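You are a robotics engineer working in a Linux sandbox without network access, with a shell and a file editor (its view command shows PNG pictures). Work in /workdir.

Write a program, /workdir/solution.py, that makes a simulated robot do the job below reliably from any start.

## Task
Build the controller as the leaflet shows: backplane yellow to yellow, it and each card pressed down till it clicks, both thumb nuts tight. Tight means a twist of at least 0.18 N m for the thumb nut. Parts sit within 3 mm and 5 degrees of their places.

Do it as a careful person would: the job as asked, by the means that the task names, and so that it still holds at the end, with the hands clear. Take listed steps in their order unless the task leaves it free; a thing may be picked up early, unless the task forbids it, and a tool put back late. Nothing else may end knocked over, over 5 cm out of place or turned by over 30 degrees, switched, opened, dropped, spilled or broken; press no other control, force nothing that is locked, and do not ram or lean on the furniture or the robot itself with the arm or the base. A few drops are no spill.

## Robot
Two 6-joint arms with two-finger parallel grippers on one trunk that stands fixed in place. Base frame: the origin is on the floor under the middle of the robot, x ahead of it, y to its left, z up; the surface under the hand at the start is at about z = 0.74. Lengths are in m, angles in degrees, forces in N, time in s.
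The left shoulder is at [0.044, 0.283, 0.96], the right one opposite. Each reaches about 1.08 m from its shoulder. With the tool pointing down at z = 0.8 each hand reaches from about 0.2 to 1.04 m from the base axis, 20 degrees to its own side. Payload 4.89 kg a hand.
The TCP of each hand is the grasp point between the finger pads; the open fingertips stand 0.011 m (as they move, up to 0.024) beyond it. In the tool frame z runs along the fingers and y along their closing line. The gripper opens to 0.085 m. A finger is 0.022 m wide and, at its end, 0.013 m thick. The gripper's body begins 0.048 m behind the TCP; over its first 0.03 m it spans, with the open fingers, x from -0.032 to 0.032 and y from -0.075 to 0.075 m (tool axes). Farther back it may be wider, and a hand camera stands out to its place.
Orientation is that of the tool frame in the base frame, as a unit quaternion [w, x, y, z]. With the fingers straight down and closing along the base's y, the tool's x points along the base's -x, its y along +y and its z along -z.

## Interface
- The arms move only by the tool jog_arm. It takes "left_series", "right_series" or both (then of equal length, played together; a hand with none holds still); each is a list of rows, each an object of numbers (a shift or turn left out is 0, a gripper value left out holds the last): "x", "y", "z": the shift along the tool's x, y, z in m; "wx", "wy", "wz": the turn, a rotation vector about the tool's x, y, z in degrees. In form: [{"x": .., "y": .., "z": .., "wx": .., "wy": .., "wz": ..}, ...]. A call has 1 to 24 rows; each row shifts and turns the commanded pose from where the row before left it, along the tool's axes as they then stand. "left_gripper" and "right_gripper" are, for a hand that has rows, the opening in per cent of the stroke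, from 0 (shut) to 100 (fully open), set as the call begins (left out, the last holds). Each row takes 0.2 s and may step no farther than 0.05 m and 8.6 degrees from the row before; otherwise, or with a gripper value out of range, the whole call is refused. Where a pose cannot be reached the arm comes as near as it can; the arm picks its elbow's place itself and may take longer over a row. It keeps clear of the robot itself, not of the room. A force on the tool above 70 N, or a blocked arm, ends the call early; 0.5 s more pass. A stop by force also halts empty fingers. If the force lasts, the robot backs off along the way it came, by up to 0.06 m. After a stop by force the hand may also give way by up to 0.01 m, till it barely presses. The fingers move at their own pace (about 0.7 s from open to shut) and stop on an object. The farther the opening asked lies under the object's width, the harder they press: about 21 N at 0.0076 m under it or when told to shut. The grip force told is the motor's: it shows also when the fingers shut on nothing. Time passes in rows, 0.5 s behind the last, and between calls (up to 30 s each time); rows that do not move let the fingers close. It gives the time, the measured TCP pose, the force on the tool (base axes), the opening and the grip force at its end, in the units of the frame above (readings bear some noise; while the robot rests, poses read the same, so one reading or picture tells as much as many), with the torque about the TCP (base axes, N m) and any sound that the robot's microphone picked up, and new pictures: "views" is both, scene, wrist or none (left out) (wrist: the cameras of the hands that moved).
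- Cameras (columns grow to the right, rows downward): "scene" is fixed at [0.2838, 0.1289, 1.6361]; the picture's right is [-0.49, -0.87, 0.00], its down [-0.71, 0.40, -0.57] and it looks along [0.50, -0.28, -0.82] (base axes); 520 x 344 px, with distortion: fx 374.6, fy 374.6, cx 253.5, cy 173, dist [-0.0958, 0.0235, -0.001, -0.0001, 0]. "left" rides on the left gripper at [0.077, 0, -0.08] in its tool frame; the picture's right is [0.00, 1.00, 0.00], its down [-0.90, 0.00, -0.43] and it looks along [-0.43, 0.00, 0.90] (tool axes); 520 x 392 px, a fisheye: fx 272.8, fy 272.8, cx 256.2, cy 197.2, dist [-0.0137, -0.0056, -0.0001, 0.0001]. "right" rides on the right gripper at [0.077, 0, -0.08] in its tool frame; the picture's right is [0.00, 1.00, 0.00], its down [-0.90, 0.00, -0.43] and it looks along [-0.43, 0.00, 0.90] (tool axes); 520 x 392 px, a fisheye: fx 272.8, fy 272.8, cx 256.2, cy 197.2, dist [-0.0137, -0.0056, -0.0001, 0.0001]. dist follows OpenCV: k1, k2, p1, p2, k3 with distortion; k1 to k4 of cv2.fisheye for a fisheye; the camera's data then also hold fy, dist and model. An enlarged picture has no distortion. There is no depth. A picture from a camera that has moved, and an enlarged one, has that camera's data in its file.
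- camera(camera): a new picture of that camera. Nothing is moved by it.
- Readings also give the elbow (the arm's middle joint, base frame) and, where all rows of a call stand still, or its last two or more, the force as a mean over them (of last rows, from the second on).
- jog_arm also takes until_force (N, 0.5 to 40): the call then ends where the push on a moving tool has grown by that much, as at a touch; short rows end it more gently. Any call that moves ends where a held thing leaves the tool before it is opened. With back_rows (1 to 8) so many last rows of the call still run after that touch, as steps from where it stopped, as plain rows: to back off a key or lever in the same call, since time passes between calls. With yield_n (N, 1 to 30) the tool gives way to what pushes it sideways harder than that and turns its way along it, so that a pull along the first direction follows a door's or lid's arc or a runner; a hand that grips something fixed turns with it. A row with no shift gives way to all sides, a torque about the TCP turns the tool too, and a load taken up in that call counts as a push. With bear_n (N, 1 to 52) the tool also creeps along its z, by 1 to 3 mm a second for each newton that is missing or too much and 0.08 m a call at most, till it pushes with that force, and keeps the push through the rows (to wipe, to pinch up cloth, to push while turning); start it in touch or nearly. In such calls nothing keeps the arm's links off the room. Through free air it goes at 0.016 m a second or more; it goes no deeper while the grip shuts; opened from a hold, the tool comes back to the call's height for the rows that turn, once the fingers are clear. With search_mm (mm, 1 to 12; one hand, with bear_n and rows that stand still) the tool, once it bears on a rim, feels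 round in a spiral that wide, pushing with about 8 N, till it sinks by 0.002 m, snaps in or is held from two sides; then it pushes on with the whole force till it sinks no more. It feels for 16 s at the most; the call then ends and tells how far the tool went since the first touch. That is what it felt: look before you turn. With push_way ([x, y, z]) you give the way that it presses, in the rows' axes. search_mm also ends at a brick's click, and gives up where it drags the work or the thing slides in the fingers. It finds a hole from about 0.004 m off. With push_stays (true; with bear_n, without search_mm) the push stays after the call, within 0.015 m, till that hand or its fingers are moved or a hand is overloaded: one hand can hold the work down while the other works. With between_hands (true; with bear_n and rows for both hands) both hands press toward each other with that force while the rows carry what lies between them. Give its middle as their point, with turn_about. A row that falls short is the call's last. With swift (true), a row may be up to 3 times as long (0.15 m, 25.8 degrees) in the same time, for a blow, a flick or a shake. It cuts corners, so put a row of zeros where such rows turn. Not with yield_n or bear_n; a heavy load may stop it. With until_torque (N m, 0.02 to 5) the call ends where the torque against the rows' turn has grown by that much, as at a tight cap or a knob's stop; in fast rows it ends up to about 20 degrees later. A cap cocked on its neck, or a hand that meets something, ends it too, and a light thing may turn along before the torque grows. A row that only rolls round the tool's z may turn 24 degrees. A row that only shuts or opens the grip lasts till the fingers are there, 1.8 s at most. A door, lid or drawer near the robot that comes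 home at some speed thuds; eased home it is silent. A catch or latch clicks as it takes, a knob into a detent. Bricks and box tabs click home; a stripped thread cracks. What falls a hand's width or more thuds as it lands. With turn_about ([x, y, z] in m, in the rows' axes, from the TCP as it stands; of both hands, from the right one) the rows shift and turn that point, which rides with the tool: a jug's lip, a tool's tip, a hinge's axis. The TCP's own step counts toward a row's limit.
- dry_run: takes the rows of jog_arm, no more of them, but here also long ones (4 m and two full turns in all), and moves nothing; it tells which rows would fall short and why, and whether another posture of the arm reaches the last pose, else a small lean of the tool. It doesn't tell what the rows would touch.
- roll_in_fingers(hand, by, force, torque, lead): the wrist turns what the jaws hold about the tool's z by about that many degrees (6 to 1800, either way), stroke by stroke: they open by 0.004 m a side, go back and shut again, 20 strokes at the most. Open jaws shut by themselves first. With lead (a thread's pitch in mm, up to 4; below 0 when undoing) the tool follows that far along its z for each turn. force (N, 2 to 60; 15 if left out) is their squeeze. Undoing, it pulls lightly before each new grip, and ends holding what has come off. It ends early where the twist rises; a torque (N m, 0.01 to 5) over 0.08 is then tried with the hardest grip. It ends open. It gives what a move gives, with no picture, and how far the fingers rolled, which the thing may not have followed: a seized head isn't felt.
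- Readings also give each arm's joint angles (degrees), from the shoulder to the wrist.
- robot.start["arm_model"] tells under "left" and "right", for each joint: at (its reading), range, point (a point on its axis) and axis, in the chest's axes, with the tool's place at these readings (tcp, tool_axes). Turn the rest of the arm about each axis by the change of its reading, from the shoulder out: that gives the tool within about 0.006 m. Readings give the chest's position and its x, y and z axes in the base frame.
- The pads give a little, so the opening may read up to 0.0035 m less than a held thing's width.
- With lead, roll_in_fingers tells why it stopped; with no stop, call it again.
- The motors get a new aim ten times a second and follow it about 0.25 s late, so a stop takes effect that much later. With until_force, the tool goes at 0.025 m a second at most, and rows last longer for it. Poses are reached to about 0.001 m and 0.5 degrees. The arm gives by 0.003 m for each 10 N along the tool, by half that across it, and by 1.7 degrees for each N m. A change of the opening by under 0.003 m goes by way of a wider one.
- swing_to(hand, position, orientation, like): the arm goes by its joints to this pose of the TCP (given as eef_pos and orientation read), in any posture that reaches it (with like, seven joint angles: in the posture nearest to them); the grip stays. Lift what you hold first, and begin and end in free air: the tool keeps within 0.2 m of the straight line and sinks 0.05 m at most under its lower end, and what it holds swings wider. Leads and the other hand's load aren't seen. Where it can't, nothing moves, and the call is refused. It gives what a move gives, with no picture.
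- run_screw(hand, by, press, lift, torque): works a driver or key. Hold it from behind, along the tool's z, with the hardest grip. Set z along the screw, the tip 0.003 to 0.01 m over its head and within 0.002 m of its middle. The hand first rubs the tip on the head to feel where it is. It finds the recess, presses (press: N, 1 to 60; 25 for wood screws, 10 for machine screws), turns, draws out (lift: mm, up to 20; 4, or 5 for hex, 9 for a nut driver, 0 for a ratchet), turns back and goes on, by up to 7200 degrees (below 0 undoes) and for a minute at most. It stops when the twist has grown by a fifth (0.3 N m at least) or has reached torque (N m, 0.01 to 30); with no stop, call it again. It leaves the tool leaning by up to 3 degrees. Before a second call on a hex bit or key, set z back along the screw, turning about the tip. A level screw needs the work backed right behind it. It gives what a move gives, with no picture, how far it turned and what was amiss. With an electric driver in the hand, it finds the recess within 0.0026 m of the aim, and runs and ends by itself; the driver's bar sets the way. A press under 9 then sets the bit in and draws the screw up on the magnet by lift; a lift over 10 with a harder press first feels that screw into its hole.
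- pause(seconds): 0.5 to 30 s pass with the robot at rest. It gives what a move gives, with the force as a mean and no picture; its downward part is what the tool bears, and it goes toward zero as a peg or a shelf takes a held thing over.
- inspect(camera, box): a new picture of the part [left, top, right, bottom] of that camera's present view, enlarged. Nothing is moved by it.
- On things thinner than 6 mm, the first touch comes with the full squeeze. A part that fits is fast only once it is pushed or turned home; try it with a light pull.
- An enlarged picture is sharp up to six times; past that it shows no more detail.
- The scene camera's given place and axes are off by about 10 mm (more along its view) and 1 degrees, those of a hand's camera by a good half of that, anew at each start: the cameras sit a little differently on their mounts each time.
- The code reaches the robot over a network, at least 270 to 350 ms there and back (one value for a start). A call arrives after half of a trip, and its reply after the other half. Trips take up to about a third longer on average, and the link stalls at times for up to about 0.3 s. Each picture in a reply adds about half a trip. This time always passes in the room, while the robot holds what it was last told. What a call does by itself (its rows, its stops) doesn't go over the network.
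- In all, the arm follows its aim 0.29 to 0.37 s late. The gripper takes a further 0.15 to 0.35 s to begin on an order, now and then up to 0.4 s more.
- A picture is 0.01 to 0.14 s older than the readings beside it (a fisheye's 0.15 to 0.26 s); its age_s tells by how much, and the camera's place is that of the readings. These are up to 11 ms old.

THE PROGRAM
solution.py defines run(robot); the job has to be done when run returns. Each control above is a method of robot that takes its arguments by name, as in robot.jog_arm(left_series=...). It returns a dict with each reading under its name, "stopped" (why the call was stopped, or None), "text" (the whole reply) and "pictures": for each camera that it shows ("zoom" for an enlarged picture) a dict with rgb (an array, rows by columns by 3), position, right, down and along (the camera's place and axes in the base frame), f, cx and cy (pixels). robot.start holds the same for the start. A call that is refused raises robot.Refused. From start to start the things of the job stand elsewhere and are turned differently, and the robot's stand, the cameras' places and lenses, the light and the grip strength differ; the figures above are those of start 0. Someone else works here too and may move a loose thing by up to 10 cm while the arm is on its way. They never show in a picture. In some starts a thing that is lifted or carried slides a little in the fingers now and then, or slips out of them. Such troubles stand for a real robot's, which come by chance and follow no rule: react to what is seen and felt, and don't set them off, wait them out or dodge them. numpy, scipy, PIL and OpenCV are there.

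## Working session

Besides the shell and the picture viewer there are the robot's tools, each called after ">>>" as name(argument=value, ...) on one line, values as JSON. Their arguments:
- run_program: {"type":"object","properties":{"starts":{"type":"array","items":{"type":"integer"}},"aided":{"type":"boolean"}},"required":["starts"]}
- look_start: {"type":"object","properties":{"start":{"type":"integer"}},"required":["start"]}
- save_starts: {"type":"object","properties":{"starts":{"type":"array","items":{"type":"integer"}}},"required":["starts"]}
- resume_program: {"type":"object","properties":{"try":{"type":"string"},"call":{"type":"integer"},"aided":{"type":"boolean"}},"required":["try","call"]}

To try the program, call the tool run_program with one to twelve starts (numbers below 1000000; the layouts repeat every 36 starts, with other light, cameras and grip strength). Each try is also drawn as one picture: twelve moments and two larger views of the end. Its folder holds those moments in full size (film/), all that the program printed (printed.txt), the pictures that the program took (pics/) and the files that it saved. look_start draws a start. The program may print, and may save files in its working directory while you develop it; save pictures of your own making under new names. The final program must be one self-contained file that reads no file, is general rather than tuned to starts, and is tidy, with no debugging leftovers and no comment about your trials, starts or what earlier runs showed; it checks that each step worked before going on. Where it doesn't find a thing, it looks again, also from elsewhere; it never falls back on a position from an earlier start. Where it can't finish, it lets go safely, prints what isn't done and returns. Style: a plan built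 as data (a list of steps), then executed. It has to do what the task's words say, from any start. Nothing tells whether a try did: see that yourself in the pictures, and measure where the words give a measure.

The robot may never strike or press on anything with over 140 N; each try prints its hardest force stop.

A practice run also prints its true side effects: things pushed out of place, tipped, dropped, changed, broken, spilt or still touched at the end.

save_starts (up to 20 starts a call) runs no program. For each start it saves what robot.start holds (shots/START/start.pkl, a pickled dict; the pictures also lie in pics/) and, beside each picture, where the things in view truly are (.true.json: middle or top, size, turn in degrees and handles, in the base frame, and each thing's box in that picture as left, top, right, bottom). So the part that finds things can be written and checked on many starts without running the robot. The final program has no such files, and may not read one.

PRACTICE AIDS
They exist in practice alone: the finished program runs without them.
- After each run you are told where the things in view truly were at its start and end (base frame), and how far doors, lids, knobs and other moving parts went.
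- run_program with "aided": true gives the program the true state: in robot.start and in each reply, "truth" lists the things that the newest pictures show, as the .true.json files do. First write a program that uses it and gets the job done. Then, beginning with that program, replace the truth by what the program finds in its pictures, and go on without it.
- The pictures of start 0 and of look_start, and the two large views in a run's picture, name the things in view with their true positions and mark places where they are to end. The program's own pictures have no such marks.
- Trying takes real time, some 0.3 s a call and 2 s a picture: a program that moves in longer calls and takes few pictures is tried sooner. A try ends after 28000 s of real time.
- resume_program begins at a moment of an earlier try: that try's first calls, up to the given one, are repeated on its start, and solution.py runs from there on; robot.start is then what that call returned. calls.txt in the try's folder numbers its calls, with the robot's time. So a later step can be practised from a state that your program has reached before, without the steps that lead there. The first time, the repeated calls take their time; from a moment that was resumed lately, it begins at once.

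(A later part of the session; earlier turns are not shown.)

```bash
cd /workdir; cat src/h_job.py
```

```text
# ---------------------------------------------------------------- the job

PARK = {"right": pose(520, -480, 1050) @ DOWN, "left": pose(520, 480, 1050) @ DOWN}
LOOKOUTS = ({"right": ((760, -260), (760, -520)), "left": ((760, 260), (760, 0))},
            {"left": ((680, -120), (840, 130)), "right": ((840, -130), (840, -400), (660, -620))})
LEANS = ((0, 0), (0, -22), (25, -8), (0, 22), (-25, -8))
MISSES = ((0, 0), (0, 1.5), (0, -1.5), (1.5, 0), (-1.5, 0), (0, 0),
          (2, 2), (-2, -2), (2, -2), (-2, 2), (0, 3), (0, -3), (3, 0), (-3, 0))
STIFFNESS, PITCH = 2.3, 1.0


class Job:
    """Carries out the plan."""

    def __init__(self, robot):
        self.robot, self.bench = robot, Bench()
        self.planner = Planner(self.bench)
        self.sounds = collections.Counter()
        self.arms = {side: Arm(robot, side, self.sounds) for side in SIDES}
        self.arm = self.arms["left"]
        self.lenses = {side: View(arm, robot.start["pictures"][side]) for side, arm in self.arms.items()}
        self.fast, self.presses = [], collections.Counter()

    @property
    def load(self):
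        return next((thing for thing in self.bench.things if thing.holder is self.arm), None)

    @property
    def latched(self):
        """How many latches hold, by what has been heard."""
        return self.sounds["snap"] - self.sounds["pop"]

    @property
    def open_latches(self):
        return max(0, sum(part.step.finish == "click" for part in self.bench.seated()) - self.latched)

    # ---- moving

    def travel(self, target, opening=None):
        """Goes up, and over all things to above the target."""
        arm, way = self.arm, self.bench.course(self.arm, target)
        if self.load and way[0][2, 3] > arm.T[2, 3] + 1:
            arm.move(raised(arm.T, min(way[0][2, 3] - arm.T[2, 3], self.planner.grip.hold.rise)), step=10)
        if norm(offset(arm.T, way[0])) > 1:
            arm.move(way[0], step=20)
        arm.move(*way[1:], rest=2, opening=opening)

    def creep(self, target, force=6.0, step=5.0, slack=0.5):
        """Goes slowly to a pose near things. It may touch one within the slack."""
        for _ in range(3):
            if not self.arm.feel(target, force, step, rest=2) or norm(offset(self.arm.T, target)) < slack:
                return
            if norm(self.arm.force) > force / 2:
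                break
        raise Trouble("something is in the way")

    def use(self, side):
        """Parks the other arm."""
        if self.arm.side != side:
            self.travel(PARK[self.arm.side])
        self.arm = self.arms[side]

    # ---- looking

    def wide_views(self, points, height):
        views = []
        for x, y in points:
            self.travel(pose(x, y, height) @ DOWN)
            reply = self.arm.listen(self.robot.camera(camera=self.arm.side))
            views.append(View(self.arm, reply["pictures"][self.arm.side]))
        return views

    def enlarged(self, middle, size):
        left, top = np.clip(np.subtract(middle, size / 2), 0, (520 - size, 392 - size)).astype(int).tolist()
        reply = self.robot.inspect(camera=self.arm.side, box=[left, top, left + size, top + size])
        return View(self.arm, self.arm.listen(reply)["pictures"]["zoom"])

    def close_up(self, thing, margin):
        """An enlarged view of the thing and of that much around it."""
        frame = inv(self.arm.T @ self.arm.mount) @ thing.place
        points = apply(frame, corners(thing.shape.bounds + np.outer([-margin, margin], [1, 1, 0])))
        pixels = np.clip(self.lenses[self.arm.side].project(points), (70, 10), (450, 370))
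        size = max(np.ptp(pixels, axis=0).max(), 26000 / norm(points.mean(0)))
        return self.enlarged((pixels.min(0) + pixels.max(0)) / 2, int(min(size, 360)))

    def look_around(self, spot, distance, span):
        """Views of that span around the spot from several sides."""
        views = []
        for lean in LEANS:
            T = turn(*lean) @ DOWN
            T[:3, 3] = spot - distance * (T @ turn(y=-15))[:3, 2] - T[:3, :3] @ MOUNT[:3, 3]
            self.travel(T, STROKE)
            point, lens = apply(inv(self.arm.T @ self.arm.mount), spot), self.lenses[self.arm.side]
            views.append(self.enlarged(lens.project(point), int(np.clip(span * lens.f / norm(point), 80, 360))))
        return views

    def calibrate(self):
        for shift in (0, 130, 260):
            self.travel(pose(x=shift) @ PARK[self.arm.side], STROKE)
            if calibrate(self.enlarged((256, 197), 340)) > 0.7:
                return
        raise Stuck(f"the {self.arm.side} camera does not show its fingers")

    def overview(self):
        """Wide views of the whole table, and more of them each time."""
        views = []
        for lookouts in LOOKOUTS:
            for side, points in lookouts.items():
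                self.use(side)
                views += self.wide_views(points, 1050)
                self.arm.table_colour = table_colour([view for view in views if view.arm is self.arm])
            yield views

    def survey(self):
        """Calibrates both cameras and finds all things."""
        self.calibrate()
        self.use("right")
        self.calibrate()
        for views in self.overview():
            self.bench.survey(views)
            if not self.bench.sought:
                return
        raise Stuck("can't find the " + ", ".join(thing.name for thing in self.bench.sought))

    def locate(self, thing, span, view=None, doubt=ON_TABLE):
        """Corrects the place of a thing that stands on the table, and looks around if it isn't there."""
        things, before, view = self.bench.things, thing.pose, view or self.close_up(thing, span + 10)
        match(view, thing, things, (span, span, 0, 0, 0, 0 if thing.shape is NUT else span / 3), doubt)
        there = recognised([view], thing, things, 0.4) if thing.step else support([view], thing, things) > 0.5
        thing.pose = on_table(thing.pose) if there else before
        if not there:
            self.look_for(thing)
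            raise Trouble(f"the {thing.name} lay elsewhere")

    def look_for(self, thing):
        """Searches for the thing from above and around its last place."""
        views = []
        for shifts in (((-60, -70), (-60, 70)), ((30, 0), (-150, 0)), ((0, -220), (0, 220))):
            views += self.wide_views(thing.place[:2, 3] + shifts, 1030)
            if self.bench.find(views, thing):
                return
        if not thing.step:
            raise Stuck(f"can't find the {thing.name}")
        self.bench.lose(thing)

    def leads(self, part):
        """Where a part that has fallen may be: near its last place, where something lies on the table, at its seat."""
        bench = self.bench
        yield apply(part.pose, part.shape.middle)
        for views in self.overview():
            if not recognised(views, bench.cage, bench.things):
                bench.find(views, bench.cage)
            yield from bench.strays(views)
            yield bench.seats(part)[0, :3, 3]

    def recover(self, part):
        """Finds a part that has fallen."""
        bench, last = self.bench, part.pose
        for x, y, _ in self.leads(part):
            self.use(min(SIDES, key=lambda side: max(800, norm(SHOULDER[side][:2] - (x, y))) - (side == self.arm.side)))
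            spot = np.array([x, y, TABLE + 50])
            views = self.look_around(spot, 290, 220 if part.shape is NUT else 320)
            fit(views, {bench.cage: np.multiply(ON_TABLE, 0.2)}, bench.things)
            for part.pose in bench.guesses(views, part, spot):
                span = max(160, norm(np.ptp(part.shape.bounds, axis=0)) + 30)
                if bench.confirm(self.look_around(apply(part.pose, part.shape.middle), 200, span), part, last):
                    return
        raise Stuck(f"can't find the {part.name}")

    # ---- taking

    def reach_for(self, move):
        """Brings the open fingers around the thing."""
        bench, thing, grip = self.bench, move.thing, move.grip
        astray = thing in bench.astray()

        def hover():
            return backed(thing.place @ grip.grasp, HOVER)

        self.use(grip.side)
        self.travel(hover(), grip.hold.opening)
        if not astray:
            self.locate(thing.holder or thing, 12)
            if self.planner.efforts([grip], [thing.place], bench.others(thing)) == np.inf:
                raise Trouble(f"the {thing.name} needs another grip")
            self.travel(hover())
        try:
            self.creep(hover())
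        except Trouble:
            self.give_up(move, astray)
        if astray:
            fit([self.close_up(thing, 10)], {thing: (2, 2, 2, 1, 1, 1)}, bench.things, (8, 6, 4, 3, 2, 2))
        elif thing.holder:
            match(self.close_up(thing, 10), thing, bench.things, (3, 3, 0, 0, 0, 0), (1.5, 1.5, 0.7, 0.3, 0.5, 0.5))
        else:
            self.locate(thing, 4)
        for aside in (0, 2, -2):
            with contextlib.suppress(Trouble):
                self.creep(hover() @ pose(y=aside))
                return self.creep(thing.place @ grip.grasp @ pose(y=aside), 4, 2.5, slack=4 if astray else 1.5)
        self.give_up(move, astray)

    def give_up(self, move, lost):
        """Draws back from a grip that has failed. A part whose place is in doubt has to be looked for anew."""
        self.planner.failed.append(move.thing.place @ move.grip.grasp)
        self.arm.grip(move.grip.hold.opening)
        self.arm.move(backed(self.arm.T, HOVER), step=8)
        if lost and move.thing.step:
            self.bench.lose(move.thing)
        raise Trouble(f"the fingers missed the {move.thing.name}")

    def grasp(self, move):
        self.reach_for(move)
        arm, thing, grip = self.arm, move.thing, move.grip
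        arm.grip(0)
        if not max(-4, -grip.hold.width / 2) < arm.width - grip.hold.width < 2.5:
            self.give_up(move, lost=True)
        held = inv(arm.T) @ thing.place
        thing.pose, thing.holder = pose(y=(inv(grip.grasp) - held)[1, 3]) @ held, arm
        arm.pinch, self.planner.grip = arm.width, grip

    # ---- putting

    def let_go(self, holder=None):
        """Opens the fingers and draws them back."""
        thing, arm = self.load, self.arm
        arm.grip(self.planner.grip.hold.release)
        thing.hand_to(holder)
        arm.move(backed(arm.T, HOVER), step=8)

    def lay_down(self, goal):
        part, arm = self.load, self.arm
        self.travel(goal @ inv(part.pose))
        self.creep(raised(goal @ inv(part.pose), 10), slack=4)
        arm.feel(raised(arm.T, -16), 3, 1.5)
        self.let_go()
        if tilt_of(goal) < 1 and not part.step.drop:
            part.pose = on_table(part.pose)
        else:
            self.bench.lose(part)

    def ease(self, latched, limit):
        """Presses down by small steps and gives way sideways. Tells whether nothing snapped or held it up."""
        arm = self.arm
        for _ in range(6):
            if self.latched > latched or arm.force[2] > limit:
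                return False
            aside = arm.force[:2] * 0.2 * (1 - 1 / max(1, norm(arm.force[:2])))
            arm.move(pose(*aside, -0.7) @ arm.T, rest=3)
        return self.latched <= latched and arm.force[2] < limit

    def slide_down(self, floor, entry, drop=0):
        """Lowers the hand till it is drop over the floor, a latch snaps or it is held up. Gives its height then."""
        arm, latched, free = self.arm, self.latched, True
        for height, step in ((entry - 6, 1.5), (10, 4), (-6, 1.2)):
            level = floor + (max(height, drop) if drop else height)
            while free and arm.T[2, 3] > level + 0.1 and self.latched <= latched:
                free = not arm.feel(raised(arm.T, level - arm.T[2, 3]), 3, step) or self.ease(latched, 5 if drop else 8)
        return arm.T[2, 3] + max(0, arm.force[2]) / STIFFNESS - floor

    def insert(self, holder, seat, entry, drop=0):
        """Slides the held part down into a seat in the holder.

        If it is held up, it tries again a little to one side: for a part with guides, away from the one it touched.
        """
        part, arm, latched, aside = self.load, self.arm, self.latched, 0

        def target(*miss):
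            return holder.pose @ pose(*miss) @ seat @ inv(part.pose)

        self.travel(raised(target(), entry + HOVER))
        if arm.T[2, 3] > target()[2, 3] + entry + HOVER + 1:
            self.locate(holder, 12)
            self.travel(raised(target(), entry + HOVER))
        for along, across in MISSES:
            self.creep(raised(target(), entry + 8), slack=6)
            view = self.close_up(part, 35)
            self.locate(holder, 5, view, (2, 2, 0.05, 0.05, 0.05, 0.4))
            match_held(view, part, self.bench.things)
            arm.move(raised(target(along, aside if drop else across), entry + 8), step=5, angle=2)
            height = self.slide_down(target()[2, 3], entry, drop)
            if part.shape is NUT and height < 4:
                part.pose = pose(z=height + 0.7) @ part.pose    # a touch tells its height better than a view
            if self.latched > latched or -5 < height < (drop + 8 if drop else 4):
                return
            aside -= 2 * np.sign(apply(inv(holder.pose), arm.touch)[1])
            arm.move(raised(arm.T, entry + 8 - height), step=4)
        raise Trouble(f"the {part.name} doesn't go in")

    def catch_thread(self, seat):
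        """Sets the held nut on its stud and turns it, till a light pull shows that the thread has caught."""
        nut, arm = self.load, self.arm
        for attempt in range(6):
            self.insert(self.bench.cage, seat, 0)
            if norm(nut.pose[:2, 3]) > 5.5:
                raise Trouble(f"the {nut.name} has slid aside in the fingers")
            if attempt > 1:
                arm.jog(STILL, bear_n=6, search_mm=3)
            arm.jog([{"wz": -20.0}] * 3 + [{"wz": 20.0}] * 7 + STILL, bear_n=5, turn_about=list(nut.pose[:3, 3] / 1000))
            arm.resync()
            for rise in (4, 2, 2, 2):
                arm.move(raised(arm.T, rise), step=1, rest=3)
                if arm.force[2] < -2:
                    return
        raise Trouble(f"the thread of the {nut.name} doesn't catch")

    def screw(self, start):
        """Runs the held nut down from that pose in the cage, and tightens it on the bar."""
        nut, arm, turns, stop = self.load, self.arm, 0, ""
        arm.pinch = 0.0
        arm.jog(STILL, bear_n=5)
        for _ in range(5):
            if not stop and turns < 10:
                reply = arm.take(self.robot.roll_in_fingers(hand=arm.side, by=1800, lead=PITCH, torque=0.3))
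                turns, stop = turns + reply["fingers rolled"] / 360, reply["stopped"] or ""
        arm.resync()
        self.let_go(self.bench.cage)
        nut.pose = raised(start, -min(turns * PITCH, 6))
        if "torque asked for" not in stop or nut.pose[2, 3] > nut.step.z - 3:
            self.bench.lose(nut)
            raise Trouble(f"the {nut.name} did not come tight")
        self.fast.append(nut)

    def tighten(self, nut):
        """Tightens a nut that is already on its stud."""
        grips, start = self.planner.usable(BY_NUT[:1], [nut.place], self.bench.others(nut)), nut.pose
        if not grips:
            raise Stuck(f"the {nut.name} is out of reach")
        self.grasp(Move("screw", nut, easiest_few(grips, 1)[0]))
        self.screw(start)

    def check_studs(self, bar):
        """Looks whether both ends of the bar are on their studs."""
        seat, view, things, ends = bar.pose, self.close_up(bar, 35), self.bench.things, spots((-STUD, STUD), [0], 0)
        self.locate(bar.holder, 5, view)
        match(view, bar, things, (0, 12, 0, 0, 0, 4), (1, 3, 0.5, 0.2, 0.3, 1.5))
        if support([view], bar, things) < 0.5 or lengths(apply(bar.pose, ends) - apply(seat, ends)).max() > 8:
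            self.bench.lose(bar)
            raise Trouble(f"the {bar.name} is not on both studs")
        bar.pose = seat

    def install(self, goal):
        """Takes the held part to its seat. One that slides in guides is let go in them, to be pressed down after."""
        part, step, cage = self.load, self.load.step, self.bench.cage
        seat = inv(cage.pose) @ goal
        if step.finish == "screw":
            self.catch_thread(seat)
            return self.screw(seat)
        self.insert(cage, seat, step.entry, step.drop)
        self.let_go(cage)
        part.pose = seat
        if part.shape is BAR:
            self.check_studs(part)
        if not step.drop:
            self.fast.append(part)

    def park(self, goal):
        """Stands the held part in a slot."""
        part = self.load
        holder = min(self.bench.slots(part), key=lambda slot: norm(slot[1] - goal))[0]
        slot = inv(holder.pose) @ goal
        self.insert(holder, slot, HOLDER_ENTRY, HOLDER_DROP)
        self.let_go(holder)
        part.pose = slot
        self.bench.lose(*self.bench.astray())

    def press(self, part):
        """Presses a part in the cage down with the shut fingers. A press that ends with a snap counts twice."""
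        latched, pops = self.latched, self.sounds["pop"]
        hold = Hold([part.step.top], ALONG_X + ALONG_Y, 35, (0, 0, 0), 25)
        grip = min(self.planner.usable([hold], [part.place], self.bench.others(part)), default=None,
                   key=lambda grip: grip.effort + 0.1 * norm(offset(self.arms[grip.side].T, part.place @ grip.grasp)))
        if grip:
            target = part.place @ grip.grasp
            self.use(grip.side)
            self.travel(target, 0)
            self.arm.feel(raised(target, 8), 4, 5)
            height = self.slide_down(target[2, 3], 0)
            self.arm.move(raised(self.arm.T, HOVER), step=8)
            if abs(height) > 4 and self.latched <= latched and part not in self.fast:
                self.bench.lose(part)
                raise Trouble(f"the {part.name} is not in its seat")
        self.presses[part, pops] += 1 + (self.latched > latched)

    def secure(self):
        """Presses down what has just been put in, and what may have come loose as long as a latch is open."""
        seated = self.bench.seated()[::-1]
        for part in seated:
            if part not in self.fast and part.step.finish == "screw":
                self.tighten(part)
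            elif part not in self.fast:
                self.press(part)
                self.fast.append(part)
        for _ in seated * 2:
            presses = {part: self.presses[part, self.sounds["pop"]] for part in seated if part.step.finish == "click"}
            if self.open_latches and min(presses.values()) < 2:
                self.press(min(presses, key=presses.get))

    def drag(self, goal):
        cage, way = self.load, offset(self.load.place, goal) * [1, 1, 0, 0, 0, 1]
        self.arm.feel(nudged(cage.place, way) @ inv(cage.pose), 20, 5)
        self.let_go()
        cage.pose = on_table(cage.pose)
        self.bench.lose(*self.bench.astray())
        self.locate(cage, 12)

    def rake(self, move):
        self.reach_for(move)
        pull = (move.goal @ move.grip.grasp - self.arm.T)[:2, 3]
        self.arm.feel(move.goal @ move.grip.grasp, 8, 5)
        move.thing.pose = pose(*pull * (1 - RAKE_GAP / norm(pull))) @ move.thing.pose
        self.arm.move(raised(self.arm.T, HOVER), step=8)
        self.look_for(move.thing)

    # ---- the whole

    def carry_out(self, move):
        if move.manner == "rake":
            return self.rake(move)
        if not self.load:
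            self.grasp(move)
        {"install": self.install, "park": self.park, "lay": self.lay_down, "drag": self.drag}[move.manner](move.goal)

    def advance(self):
        """Does the next thing. Tells whether there was one to do."""
        bench = self.bench
        for part in bench.parts:
            if part not in bench.things:
                self.recover(part)
        move = self.planner.rescue()
        if not (move or self.load):
            self.secure()
            if not bench.to_do():
                return False
            move = self.planner.next_move()
        if not move:
            raise Stuck("the next part is out of reach")
        self.carry_out(move)
        return True

    def build(self):
        self.survey()
        troubles = 0
        for _ in range(5 * len(PLAN)):
            try:
                if not self.advance():
                    return
            except (Trouble, self.robot.Refused) as trouble:
                print(f"Trouble: {trouble}.")
                troubles += 1
                if self.load is self.bench.cage:
                    self.let_go()
                elif self.load and self.arm.dropped:
                    self.bench.lose(self.load)
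                    self.arm.grip(self.planner.grip.hold.release)
                if troubles > 15:
                    break
        raise Stuck("too much went wrong")

    def withdraw(self):
        """Sets down whatever is still held, and takes the hand clear."""
        if self.load:
            with contextlib.suppress(Trouble):
                move = self.planner.staging(self.load) or self.planner.spreading(self.load)
                self.lay_down(move.goal) if move else self.arm.feel(raised(self.arm.T, -300), 3, 5)
        with contextlib.suppress(Trouble):
            if self.load:
                self.let_go()
            self.travel(PARK[self.arm.side])
```

```bash
cd /workdir; tail -22 runs/037_start243/log.txt | cut -c1-260; echo; grep -n -B8 -A12 "lay elsewhere" runs/037_start241/log.txt | cut -c1-260
```

```text
[226 520s v32] == install fan cassette right lean 0 w 12 from [ 861. -506.  745.] yaw -90 tilt 0 to [ 746. -333.  748.] yaw -92 tilt 0 (0s)
[229 524s v33]   fit cassette stand  [-1.2 -0.   0.  -0.  -0.   0.1] sup 0.79 col 0.43 err [  1.   25.5 -32.5] yaw -0.1 tilt 0
[232 530s v34]   fit fan cassette  [ 0.7  0.3 -0.7  0.1  0.2 -0. ] sup 0.86 col 1.00 err [ 1.1 -0.3 -1. ] yaw -0.1 tilt 0
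[235 538s v34]   grip 0 Ft [0.  0.6 0.3] M [ 2. -2.  1.] w 11.8
[238 544s v35]   fit cage  [ 0.8  0.6 -0.   0.  -0.  -0. ] sup 0.80 col 0.61 err [ 1.9 -0.4  0.2] yaw 0.0 tilt 0
[241 552s v36]   fit cage  [-1.4 -0.9 -0.   0.  -0.  -0. ] sup 0.77 col 0.00 err [1.1 0.9 0.2] yaw 0.0 tilt 0
[241 552s v36]   fit fan cassette HELD [-0.3  0.5  0.1  0.6  0.1 -0.1] sup 0.69 col 0.84 err [ 2.2  0.7 -2.1] yaw -0.1 tilt 1
[243 559s v36]   touch 0.1 short F [ 0.  -0.2 -0.7]
[249 570s v36]   ease True Ft [-0.3 -0.4  1.1] M [-4.2 -4.9  2. ] w 11.8
[251 574s v36]   down at 18.0
[252 575s v36]   grip 16 Ft [-0.6  0.4  0.5] M [-4.  -0.9 -3. ] w 16.3
[257 586s v36]   touch 5.6 short F [-0.6 -0.3  0.3]
[263 596s v36]   ease False Ft [ 2.3  0.5 -8.3] M [-1.6 12.1 -1. ] w 0.0
[263 596s v36]   down at -0.7
[264 598s v36]   pressed fan cassette latched 7
[264 598s v36] == install retaining bar left lean 15 w 18 from [869. 376. 740.] yaw -1 tilt 0 to [ 748. -254.  842.] yaw -92 tilt 0 (0s)
[268 607s v37]   fit retaining bar  [-0.   2.5 -0.  -0.  -0.   0.5] sup 0.36 col 0.00 err [-19.1 500.8  -0.2] yaw -84.0 tilt 0
[273 614s v39]   find retaining bar True [ 883. -118.  740.] yaw 84 tilt 0 6s
[273 614s v39] >> Trouble: the retaining bar lay elsewhere.
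[273 614s v39] == none (1s)
[273 614s v39] >> Stopped: the next part is out of reach.
[274 624s v39] >> Not done: retaining bar, thumb nut, thumb nut

157-[354 795s v42]   touch 7.0 short F [ 0.2 -1.4  0.7]
158-[359 804s v42]   ease False Ft [-1.5  0.8 -8.7] M [-2.2 -9.2 -1. ] w 0.0
159-[359 804s v42]   down at 1.3
160-[360 806s v42]   pressed fan cassette latched 7
161-[360 806s v42] == install retaining bar right lean 0 w 18 from [ 876. -516.  740.] yaw -160 tilt 0 to [ 706. -121.  842.] yaw -85 tilt 0 (0s)
162-[364 814s v43]   fit retaining bar  [-0.8  0.2  0.   0.  -0.  -0.1] sup 0.98 col 1.00 err [ 0.9 -0.9 -0.1] yaw -0.0 tilt 0
163-[368 823s v44]   fit retaining bar  [-4.1  7.9  0.  -0.   0.   0.5] sup 0.02 col 0.89 err [-22.6  66.1  -0.1] yaw 0.5 tilt 0
164-[373 832s v46]   find retaining bar True [ 906. -590.  740.] yaw -160 tilt 0 6s
165:[373 832s v46] >> Trouble: the retaining bar lay elsewhere.
166-[373 832s v46] == install retaining bar right lean 0 w 18 from [ 906. -590.  740.] yaw -160 tilt 0 to [ 706. -121.  842.] yaw -85 tilt 0 (0s)
167-[375 842s v47]   fit retaining bar  [ 0.1 -0.2  0.  -0.  -0.   0.1] sup 0.98 col 1.00 err [ 0.1 -1.4 -0.1] yaw -0.3 tilt 0
168-[379 851s v48]   fit retaining bar  [ 0.  -1.1  0.  -0.   0.  -0.1] sup 0.92 col 1.00 err [-0.3 -0.3 -0.1] yaw -0.5 tilt 0
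169-[382 858s v48]   grip 0 Ft [-0.5  0.6 -0.8] M [ 5.2 -5.6 -0. ] w 17.9
170-[382 858s v48] WINDOW bar 124 -3.3
171-[386 867s v49]   fit cage  [ 0.9 -0.5  0.  -0.   0.  -0.1] sup 0.82 col 0.92 err [-0.5 -0.3  0.3] yaw -0.2 tilt 0
172-[386 867s v49]   fit retaining bar HELD [-0.3 -0.1 -0.   0.   0.  -0.1] sup 0.84 col 0.16 err [-1.8  0.5 -0.3] yaw 0.5 tilt 0
173-[389 878s v49]   touch 5.2 short F [-1.4 -0.2 -0.1]
174-[394 886s v49]   ease False Ft [ 0.9  1.9 -9.1] M [-6.3 10.8 -3. ] w 17.9
175-[394 886s v49]   down at 0.4
176-[395 889s v49]   grip 28 Ft [-0.1 -0.3  0.5] M [-4.  -1.1 -2. ] w 28.4
177-[397 890s v50]   fit cage  [ 0.3 -0.7 -0.  -0.   0.  -0. ] sup 0.71 col 0.92 err [0.1 0.1 0.2] yaw -0.2 tilt 0
```

```bash
cd /workdir; cat src/g_bench.py
```

```text
# ---------------------------------------------------------------- the bench

ON_TABLE, ANYHOW = (5, 5, 0.05, 0.05, 0.05, 3), (6, 6, 6, 8, 8, 8)
WALL_SLOPE, WALL_STEPS = 1.87, (0, 12, 24, 38, 52, 72, 145)


def block(thing, margin=0):
    """A solid block around the thing."""
    return Thing(thing.name, Shape([thing.shape.bounds + [[-margin], [margin]]], spacing=400), thing.place)


def footprint(shape, inset=0):
    (x0, y0, z0), (x1, y1, z1) = shape.bounds + [[inset], [-inset]]
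    return np.array(spots(np.linspace(x0, x1, 7), np.linspace(y0, y1, 3), z0) + spots((x0, x1), (y0, y1), z1))


def grounded(shape, T):
    """The pose moved up or down till the shape touches the table."""
    return raised(T, TABLE - min(apply(T, corners(b))[:, 2].min() for b in shape.boxes))


class Bench:
    """What lies where."""

    def __init__(self):
        self.cage = Thing("cage", CAGE)
        self.parts = [Thing(step.name, step.shape, step=step) for step in PLAN]
        self.sought = [self.cage, Thing("card rack", LOADED_RACK), Thing("cassette stand", LOADED_STAND),
                       *(part for part in self.parts if part.shape in (BACKPLANE, BAR, NUT))]
        self.things, self.wall = [], []
        self.table = self.clutter = None

    def others(self, *things):
        return [other for other in self.things + self.wall if other not in things]

    def loose(self):
        return [thing for thing in self.things if thing.step and not thing.holder]

    def astray(self):
        """The parts that lie otherwise than they were laid out."""
        return [part for part in self.loose() if part.step.drop or not np.allclose(part.pose, on_table(part.pose))]

    def seated(self):
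        return [part for part in self.parts if part.holder is self.cage]

    def to_do(self):
        return [part for part in self.parts if part.holder is not self.cage]

    def lose(self, *parts):
        """Marks the parts as ones that have to be looked for."""
        for part in parts:
            part.hand_to(None)
            self.things.remove(part)

    def seats(self, part):
        return np.array([self.cage.pose @ pose(part.step.x, 0, part.step.z, spin) for spin in part.step.spins])

    def slots(self, part):
        """The holders and places of the free slots in which the part can stand."""
        slots = [(holder, holder.pose @ pose(x, 0, HOLDER_FLOOR, yaw)) for holder in self.things
                 for x in {RACK: RACK_SLOTS, STAND: STAND_SLOTS}.get(holder.shape, ()) for yaw in ALONG_Y]
        taken = [other.place[:3, 3] for other in self.others(part) if other.step]
        return [(holder, place) for holder, place in slots
                if part.step.drop and lengths(taken - place[:3, 3]).min() > 10]

    def homes(self, part):
        """The free slots, and the seat if it is the part's turn."""
        return self.slots(part) + [(self.cage, seat) for seat in self.seats(part) if part is self.to_do()[0]]

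    def straighten(self, part):
        """Puts the part into the slot or seat, or upright on the table, where it very nearly stands so."""
        points = corners(part.shape.bounds)
        for holder, place in self.homes(part) + [(None, on_table(part.place))]:
            error = offset(place, part.place)
            on_stud = holder and part.shape is NUT and norm(error[:2]) < 6 and -10 < error[2] < 3
            if on_stud or lengths(apply(place, points) - apply(part.place, points)).max() < 7:
                part.pose, part.holder = raised(place, error[2] if on_stud else 0), None
                return part.hand_to(holder)

    # ---- things as they were laid out

    def find(self, views, thing):
        """Searches the table for the thing, which what it holds may hide in part. Tells whether it is there."""
        own = [part for part in self.things if part.holder is thing]
        others, before, found = self.others(thing, *own, *self.wall), thing.pose, []
        things = others + own + [thing]
        for score, thing.pose in search(views, thing.shape, others, 40 if thing.shape is BAR else 4):
            if score > (0.4 if own else 0.6) and clearance(thing.shape.boxes, thing.pose, others) > -8:
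                fit(views, {thing: ON_TABLE}, things, (7, 5, 4, 3, 2, 2))
                if recognised(views, thing, things) and (thing.shape is not BAR or pierced(views, thing, things)):
                    found.append((score + support(views, thing, things), on_table(thing.pose)))
        thing.pose = max(found, key=lambda entry: entry[0])[1] if found else before
        return bool(found)

    def survey(self, views):
        """Looks for all that is still sought, and maps the table once all is found."""
        for thing in list(self.sought):
            if self.find(views, thing):
                self.sought.remove(thing)
                self.things.append(thing)
                if thing.shape is LOADED_RACK:
                    self.unpack(views, thing, RACK, RACK_SLOTS, list(CARDS.values()), (0, 180))
                elif thing.shape is LOADED_STAND:
                    self.unpack(views, thing, STAND, STAND_SLOTS, (FAN, FILTER), (0,))
        if not self.sought:
            self.map_table(views)

    def unpack(self, views, holder, empty, slots, kinds, spins):
        """Tells by their colours which parts stand in the holder's slots, and which way they face."""
        parts = [part for part in self.parts if part.shape in kinds]
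        places, trials = [pose(slot, 0, HOLDER_FLOOR) for slot in slots], []
        for holder.pose in [holder.pose @ pose(yaw=spin) for spin in spins]:
            matches = np.array([[colour_match(views, replace(part, pose=place, holder=holder), self.things)
                                 for place in places] for part in parts])
            rows, columns = linear_sum_assignment(matches, maximize=True)
            trials.append((matches[rows, columns].sum(), holder.pose, columns))
        _, holder.pose, columns = max(trials, key=lambda trial: trial[0])
        holder.shape = empty
        for part, column in zip(parts, columns):
            part.pose, part.holder = places[column], holder
        self.things += parts

    def bareness(self, views):
        """A map that is above 0 on bare table, below 0 on anything unknown and 0 where the views don't see."""
        blocks = [block(thing, 10) for thing in self.things]
        return bench_map(views, blocks, 0, lambda view, pixels: sample(view.likeness("bare"), pixels) - 0.4)

    def map_table(self, views):
        """Maps the table, and takes whatever stands behind it, such as the leaflet, for a sloping wall."""
        bare = self.bareness(views)
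        self.clutter = cv2.dilate((bare < 0).astype(np.uint8), disc(5)) > 0
        foreign = cv2.morphologyEx((bare < 0).astype(np.uint8), cv2.MORPH_OPEN, np.ones((3, 3)))
        _, labels, stats, _ = cv2.connectedComponentsWithStats(foreign)
        foreign = (labels > 0) & (stats[labels, cv2.CC_STAT_AREA] > 250)
        labels = cv2.connectedComponents((~foreign).astype(np.uint8), connectivity=4)[1]
        begun = np.cumsum((bare > 0.3) | (heights(self.things) > 0), axis=0) > 0
        self.table = (labels == labels[cells(self.cage.pose[:3, 3])]) & begun
        within = cv2.erode(self.table.astype(np.uint8), np.ones((1, 21)))
        behind = foreign & (np.cumsum(within, axis=0) > 60)
        front = np.where(behind, BENCH[..., 0], 1400).min(0)
        usual = median_filter(front, 41)
        front, boxes = minimum_filter(np.clip(front, usual - 12, usual), 5) // 8 * 8, []
        for x, columns in itertools.groupby(zip(front, BENCH[0, :, 1]), lambda column: column[0]):
            ys = [y for _, y in columns]
            boxes += [box((x + back, x + 300), (ys[0] - CELL / 2, ys[-1] + CELL / 2), (0, WALL_SLOPE * further))
                      for back, further in zip(WALL_STEPS, WALL_STEPS[1:]) if x + back < BENCH[-1, 0, 0]]
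        self.wall = [Thing("wall", Shape(boxes, spacing=400), pose(z=TABLE))] if boxes else []

    # ---- parts that have fallen

    def strays(self, views):
        """The middles of the largest patches on the table that were bare, and that no known thing accounts for."""
        foreign = (self.bareness(views) < 0) & self.table & ~self.clutter
        foreign = cv2.morphologyEx(foreign.astype(np.uint8), cv2.MORPH_CLOSE, disc(7))
        _, _, stats, middles = cv2.connectedComponentsWithStats(cv2.morphologyEx(foreign, cv2.MORPH_OPEN, disc(3)))
        largest = np.argsort(-stats[1:, cv2.CC_STAT_AREA])[:3] + 1
        return [np.r_[BENCH[0, 0] + CELL * middles[k, ::-1], TABLE] for k in largest]

    def ranked(self, views, part, starts):
        """The poses to which the part fits from these, the likeliest first, each with its likelihood."""
        things, found = self.things + [part], []
        for part.pose in starts:
            fit(views, {part: ANYHOW}, things, (10, 8, 6, 4, 3, 2, 2))
            found.append((likelihood(views, part, things), part.pose))
        return sorted(found, key=lambda entry: -entry[0])

    def guesses(self, views, part, spot):
        """Where the part may lie near the spot."""
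        homes = [place for _, place in self.homes(part) if norm((place[:3, 3] - spot)[:2]) < 80]
        found = self.ranked(views, part, homes + search_space(views, part.shape, self.things, spot))
        again = [start for _, place in distinct(found, part.shape)[:4] for start in lookalikes(part.shape, place)]
        found = sorted(found + self.ranked(views, part, again), key=lambda entry: -entry[0])
        return [place for score, place in distinct(found, part.shape)[:3] if score > 0.5]

    def confirm(self, views, part, last):
        """Fits the part to close views of its guessed place. Tells whether it is there.

        Where no label tells which way it faces, it is taken to have turned the shorter way from its last pose.
        """
        score, part.pose = self.ranked(views, part, lookalikes(part.shape, part.pose))[0]
        if score < 0.75:
            return False
        if part.shape is BAR and tilt_of(part.pose) > 90:
            part.pose = turned(BAR, part.pose, x=180)
        if part.shape is NUT:
            part.pose = part.pose @ pose(yaw=-np.degrees(np.arctan2(*part.pose[2, :2])))
        votes = label_votes(views, part, self.things) if part.shape in CARDS.values() else 0
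        if part.step.drop and votes + 0.002 * np.sum(part.pose[:3, :2] * last[:3, :2]) < 0:
            part.pose = part.pose @ pose(yaw=180)
        if abs(grounded(part.shape, part.pose) - part.pose).max() < 3:
            part.pose = grounded(part.shape, part.pose)
        self.things.append(part)
        self.straighten(part)
        return True

    # ---- ways through the air

    def course(self, arm, target):
        """Poses that lead from over the tool to over the target. A load stays low, and off the table's edges."""
        load = [thing for thing in self.things if thing.holder is arm]
        hand = outline(np.r_[finger_boxes(0, arm.width), hand_boxes(STROKE)])
        points = dotted(np.concatenate([hand] + [apply(part.pose, outline(part.shape.boxes)) for part in load]), 20)
        relief = np.maximum(heights(self.others(*load, *self.wall), 12) + 12, TABLE + (22 if load else 140))
        way = np.array([arm.T] + between(arm.side, arm.T, target, 25 if load else 42))
        way[1:-1, 2, 3] = way[[0, -1], 2, 3].min()
        aside = np.outer(np.sin(np.linspace(0, np.pi, len(way))), np.cross((target - arm.T)[:3, 3], (0, 0, 1)))
        ways = {bulge: skimming(arm.side, placed(bulge * aside) @ way, points.reshape(-1, 3), relief,
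                                heights(self.wall, 6), 15 if load else 30)
                for bulge in ((0, 0.2, -0.2, 0.4, -0.4) if load else (0,))}

        def risk(bulge):
            track = (ways[bulge] @ load[0].pose)[:, :3, 3]
            return np.mean(track[:, 2] + 2 * np.maximum(0, 130 - inland(self.table)[cells(track)])) + 40 * abs(bulge)

        return ways[min(ways, key=risk) if load else 0]
```

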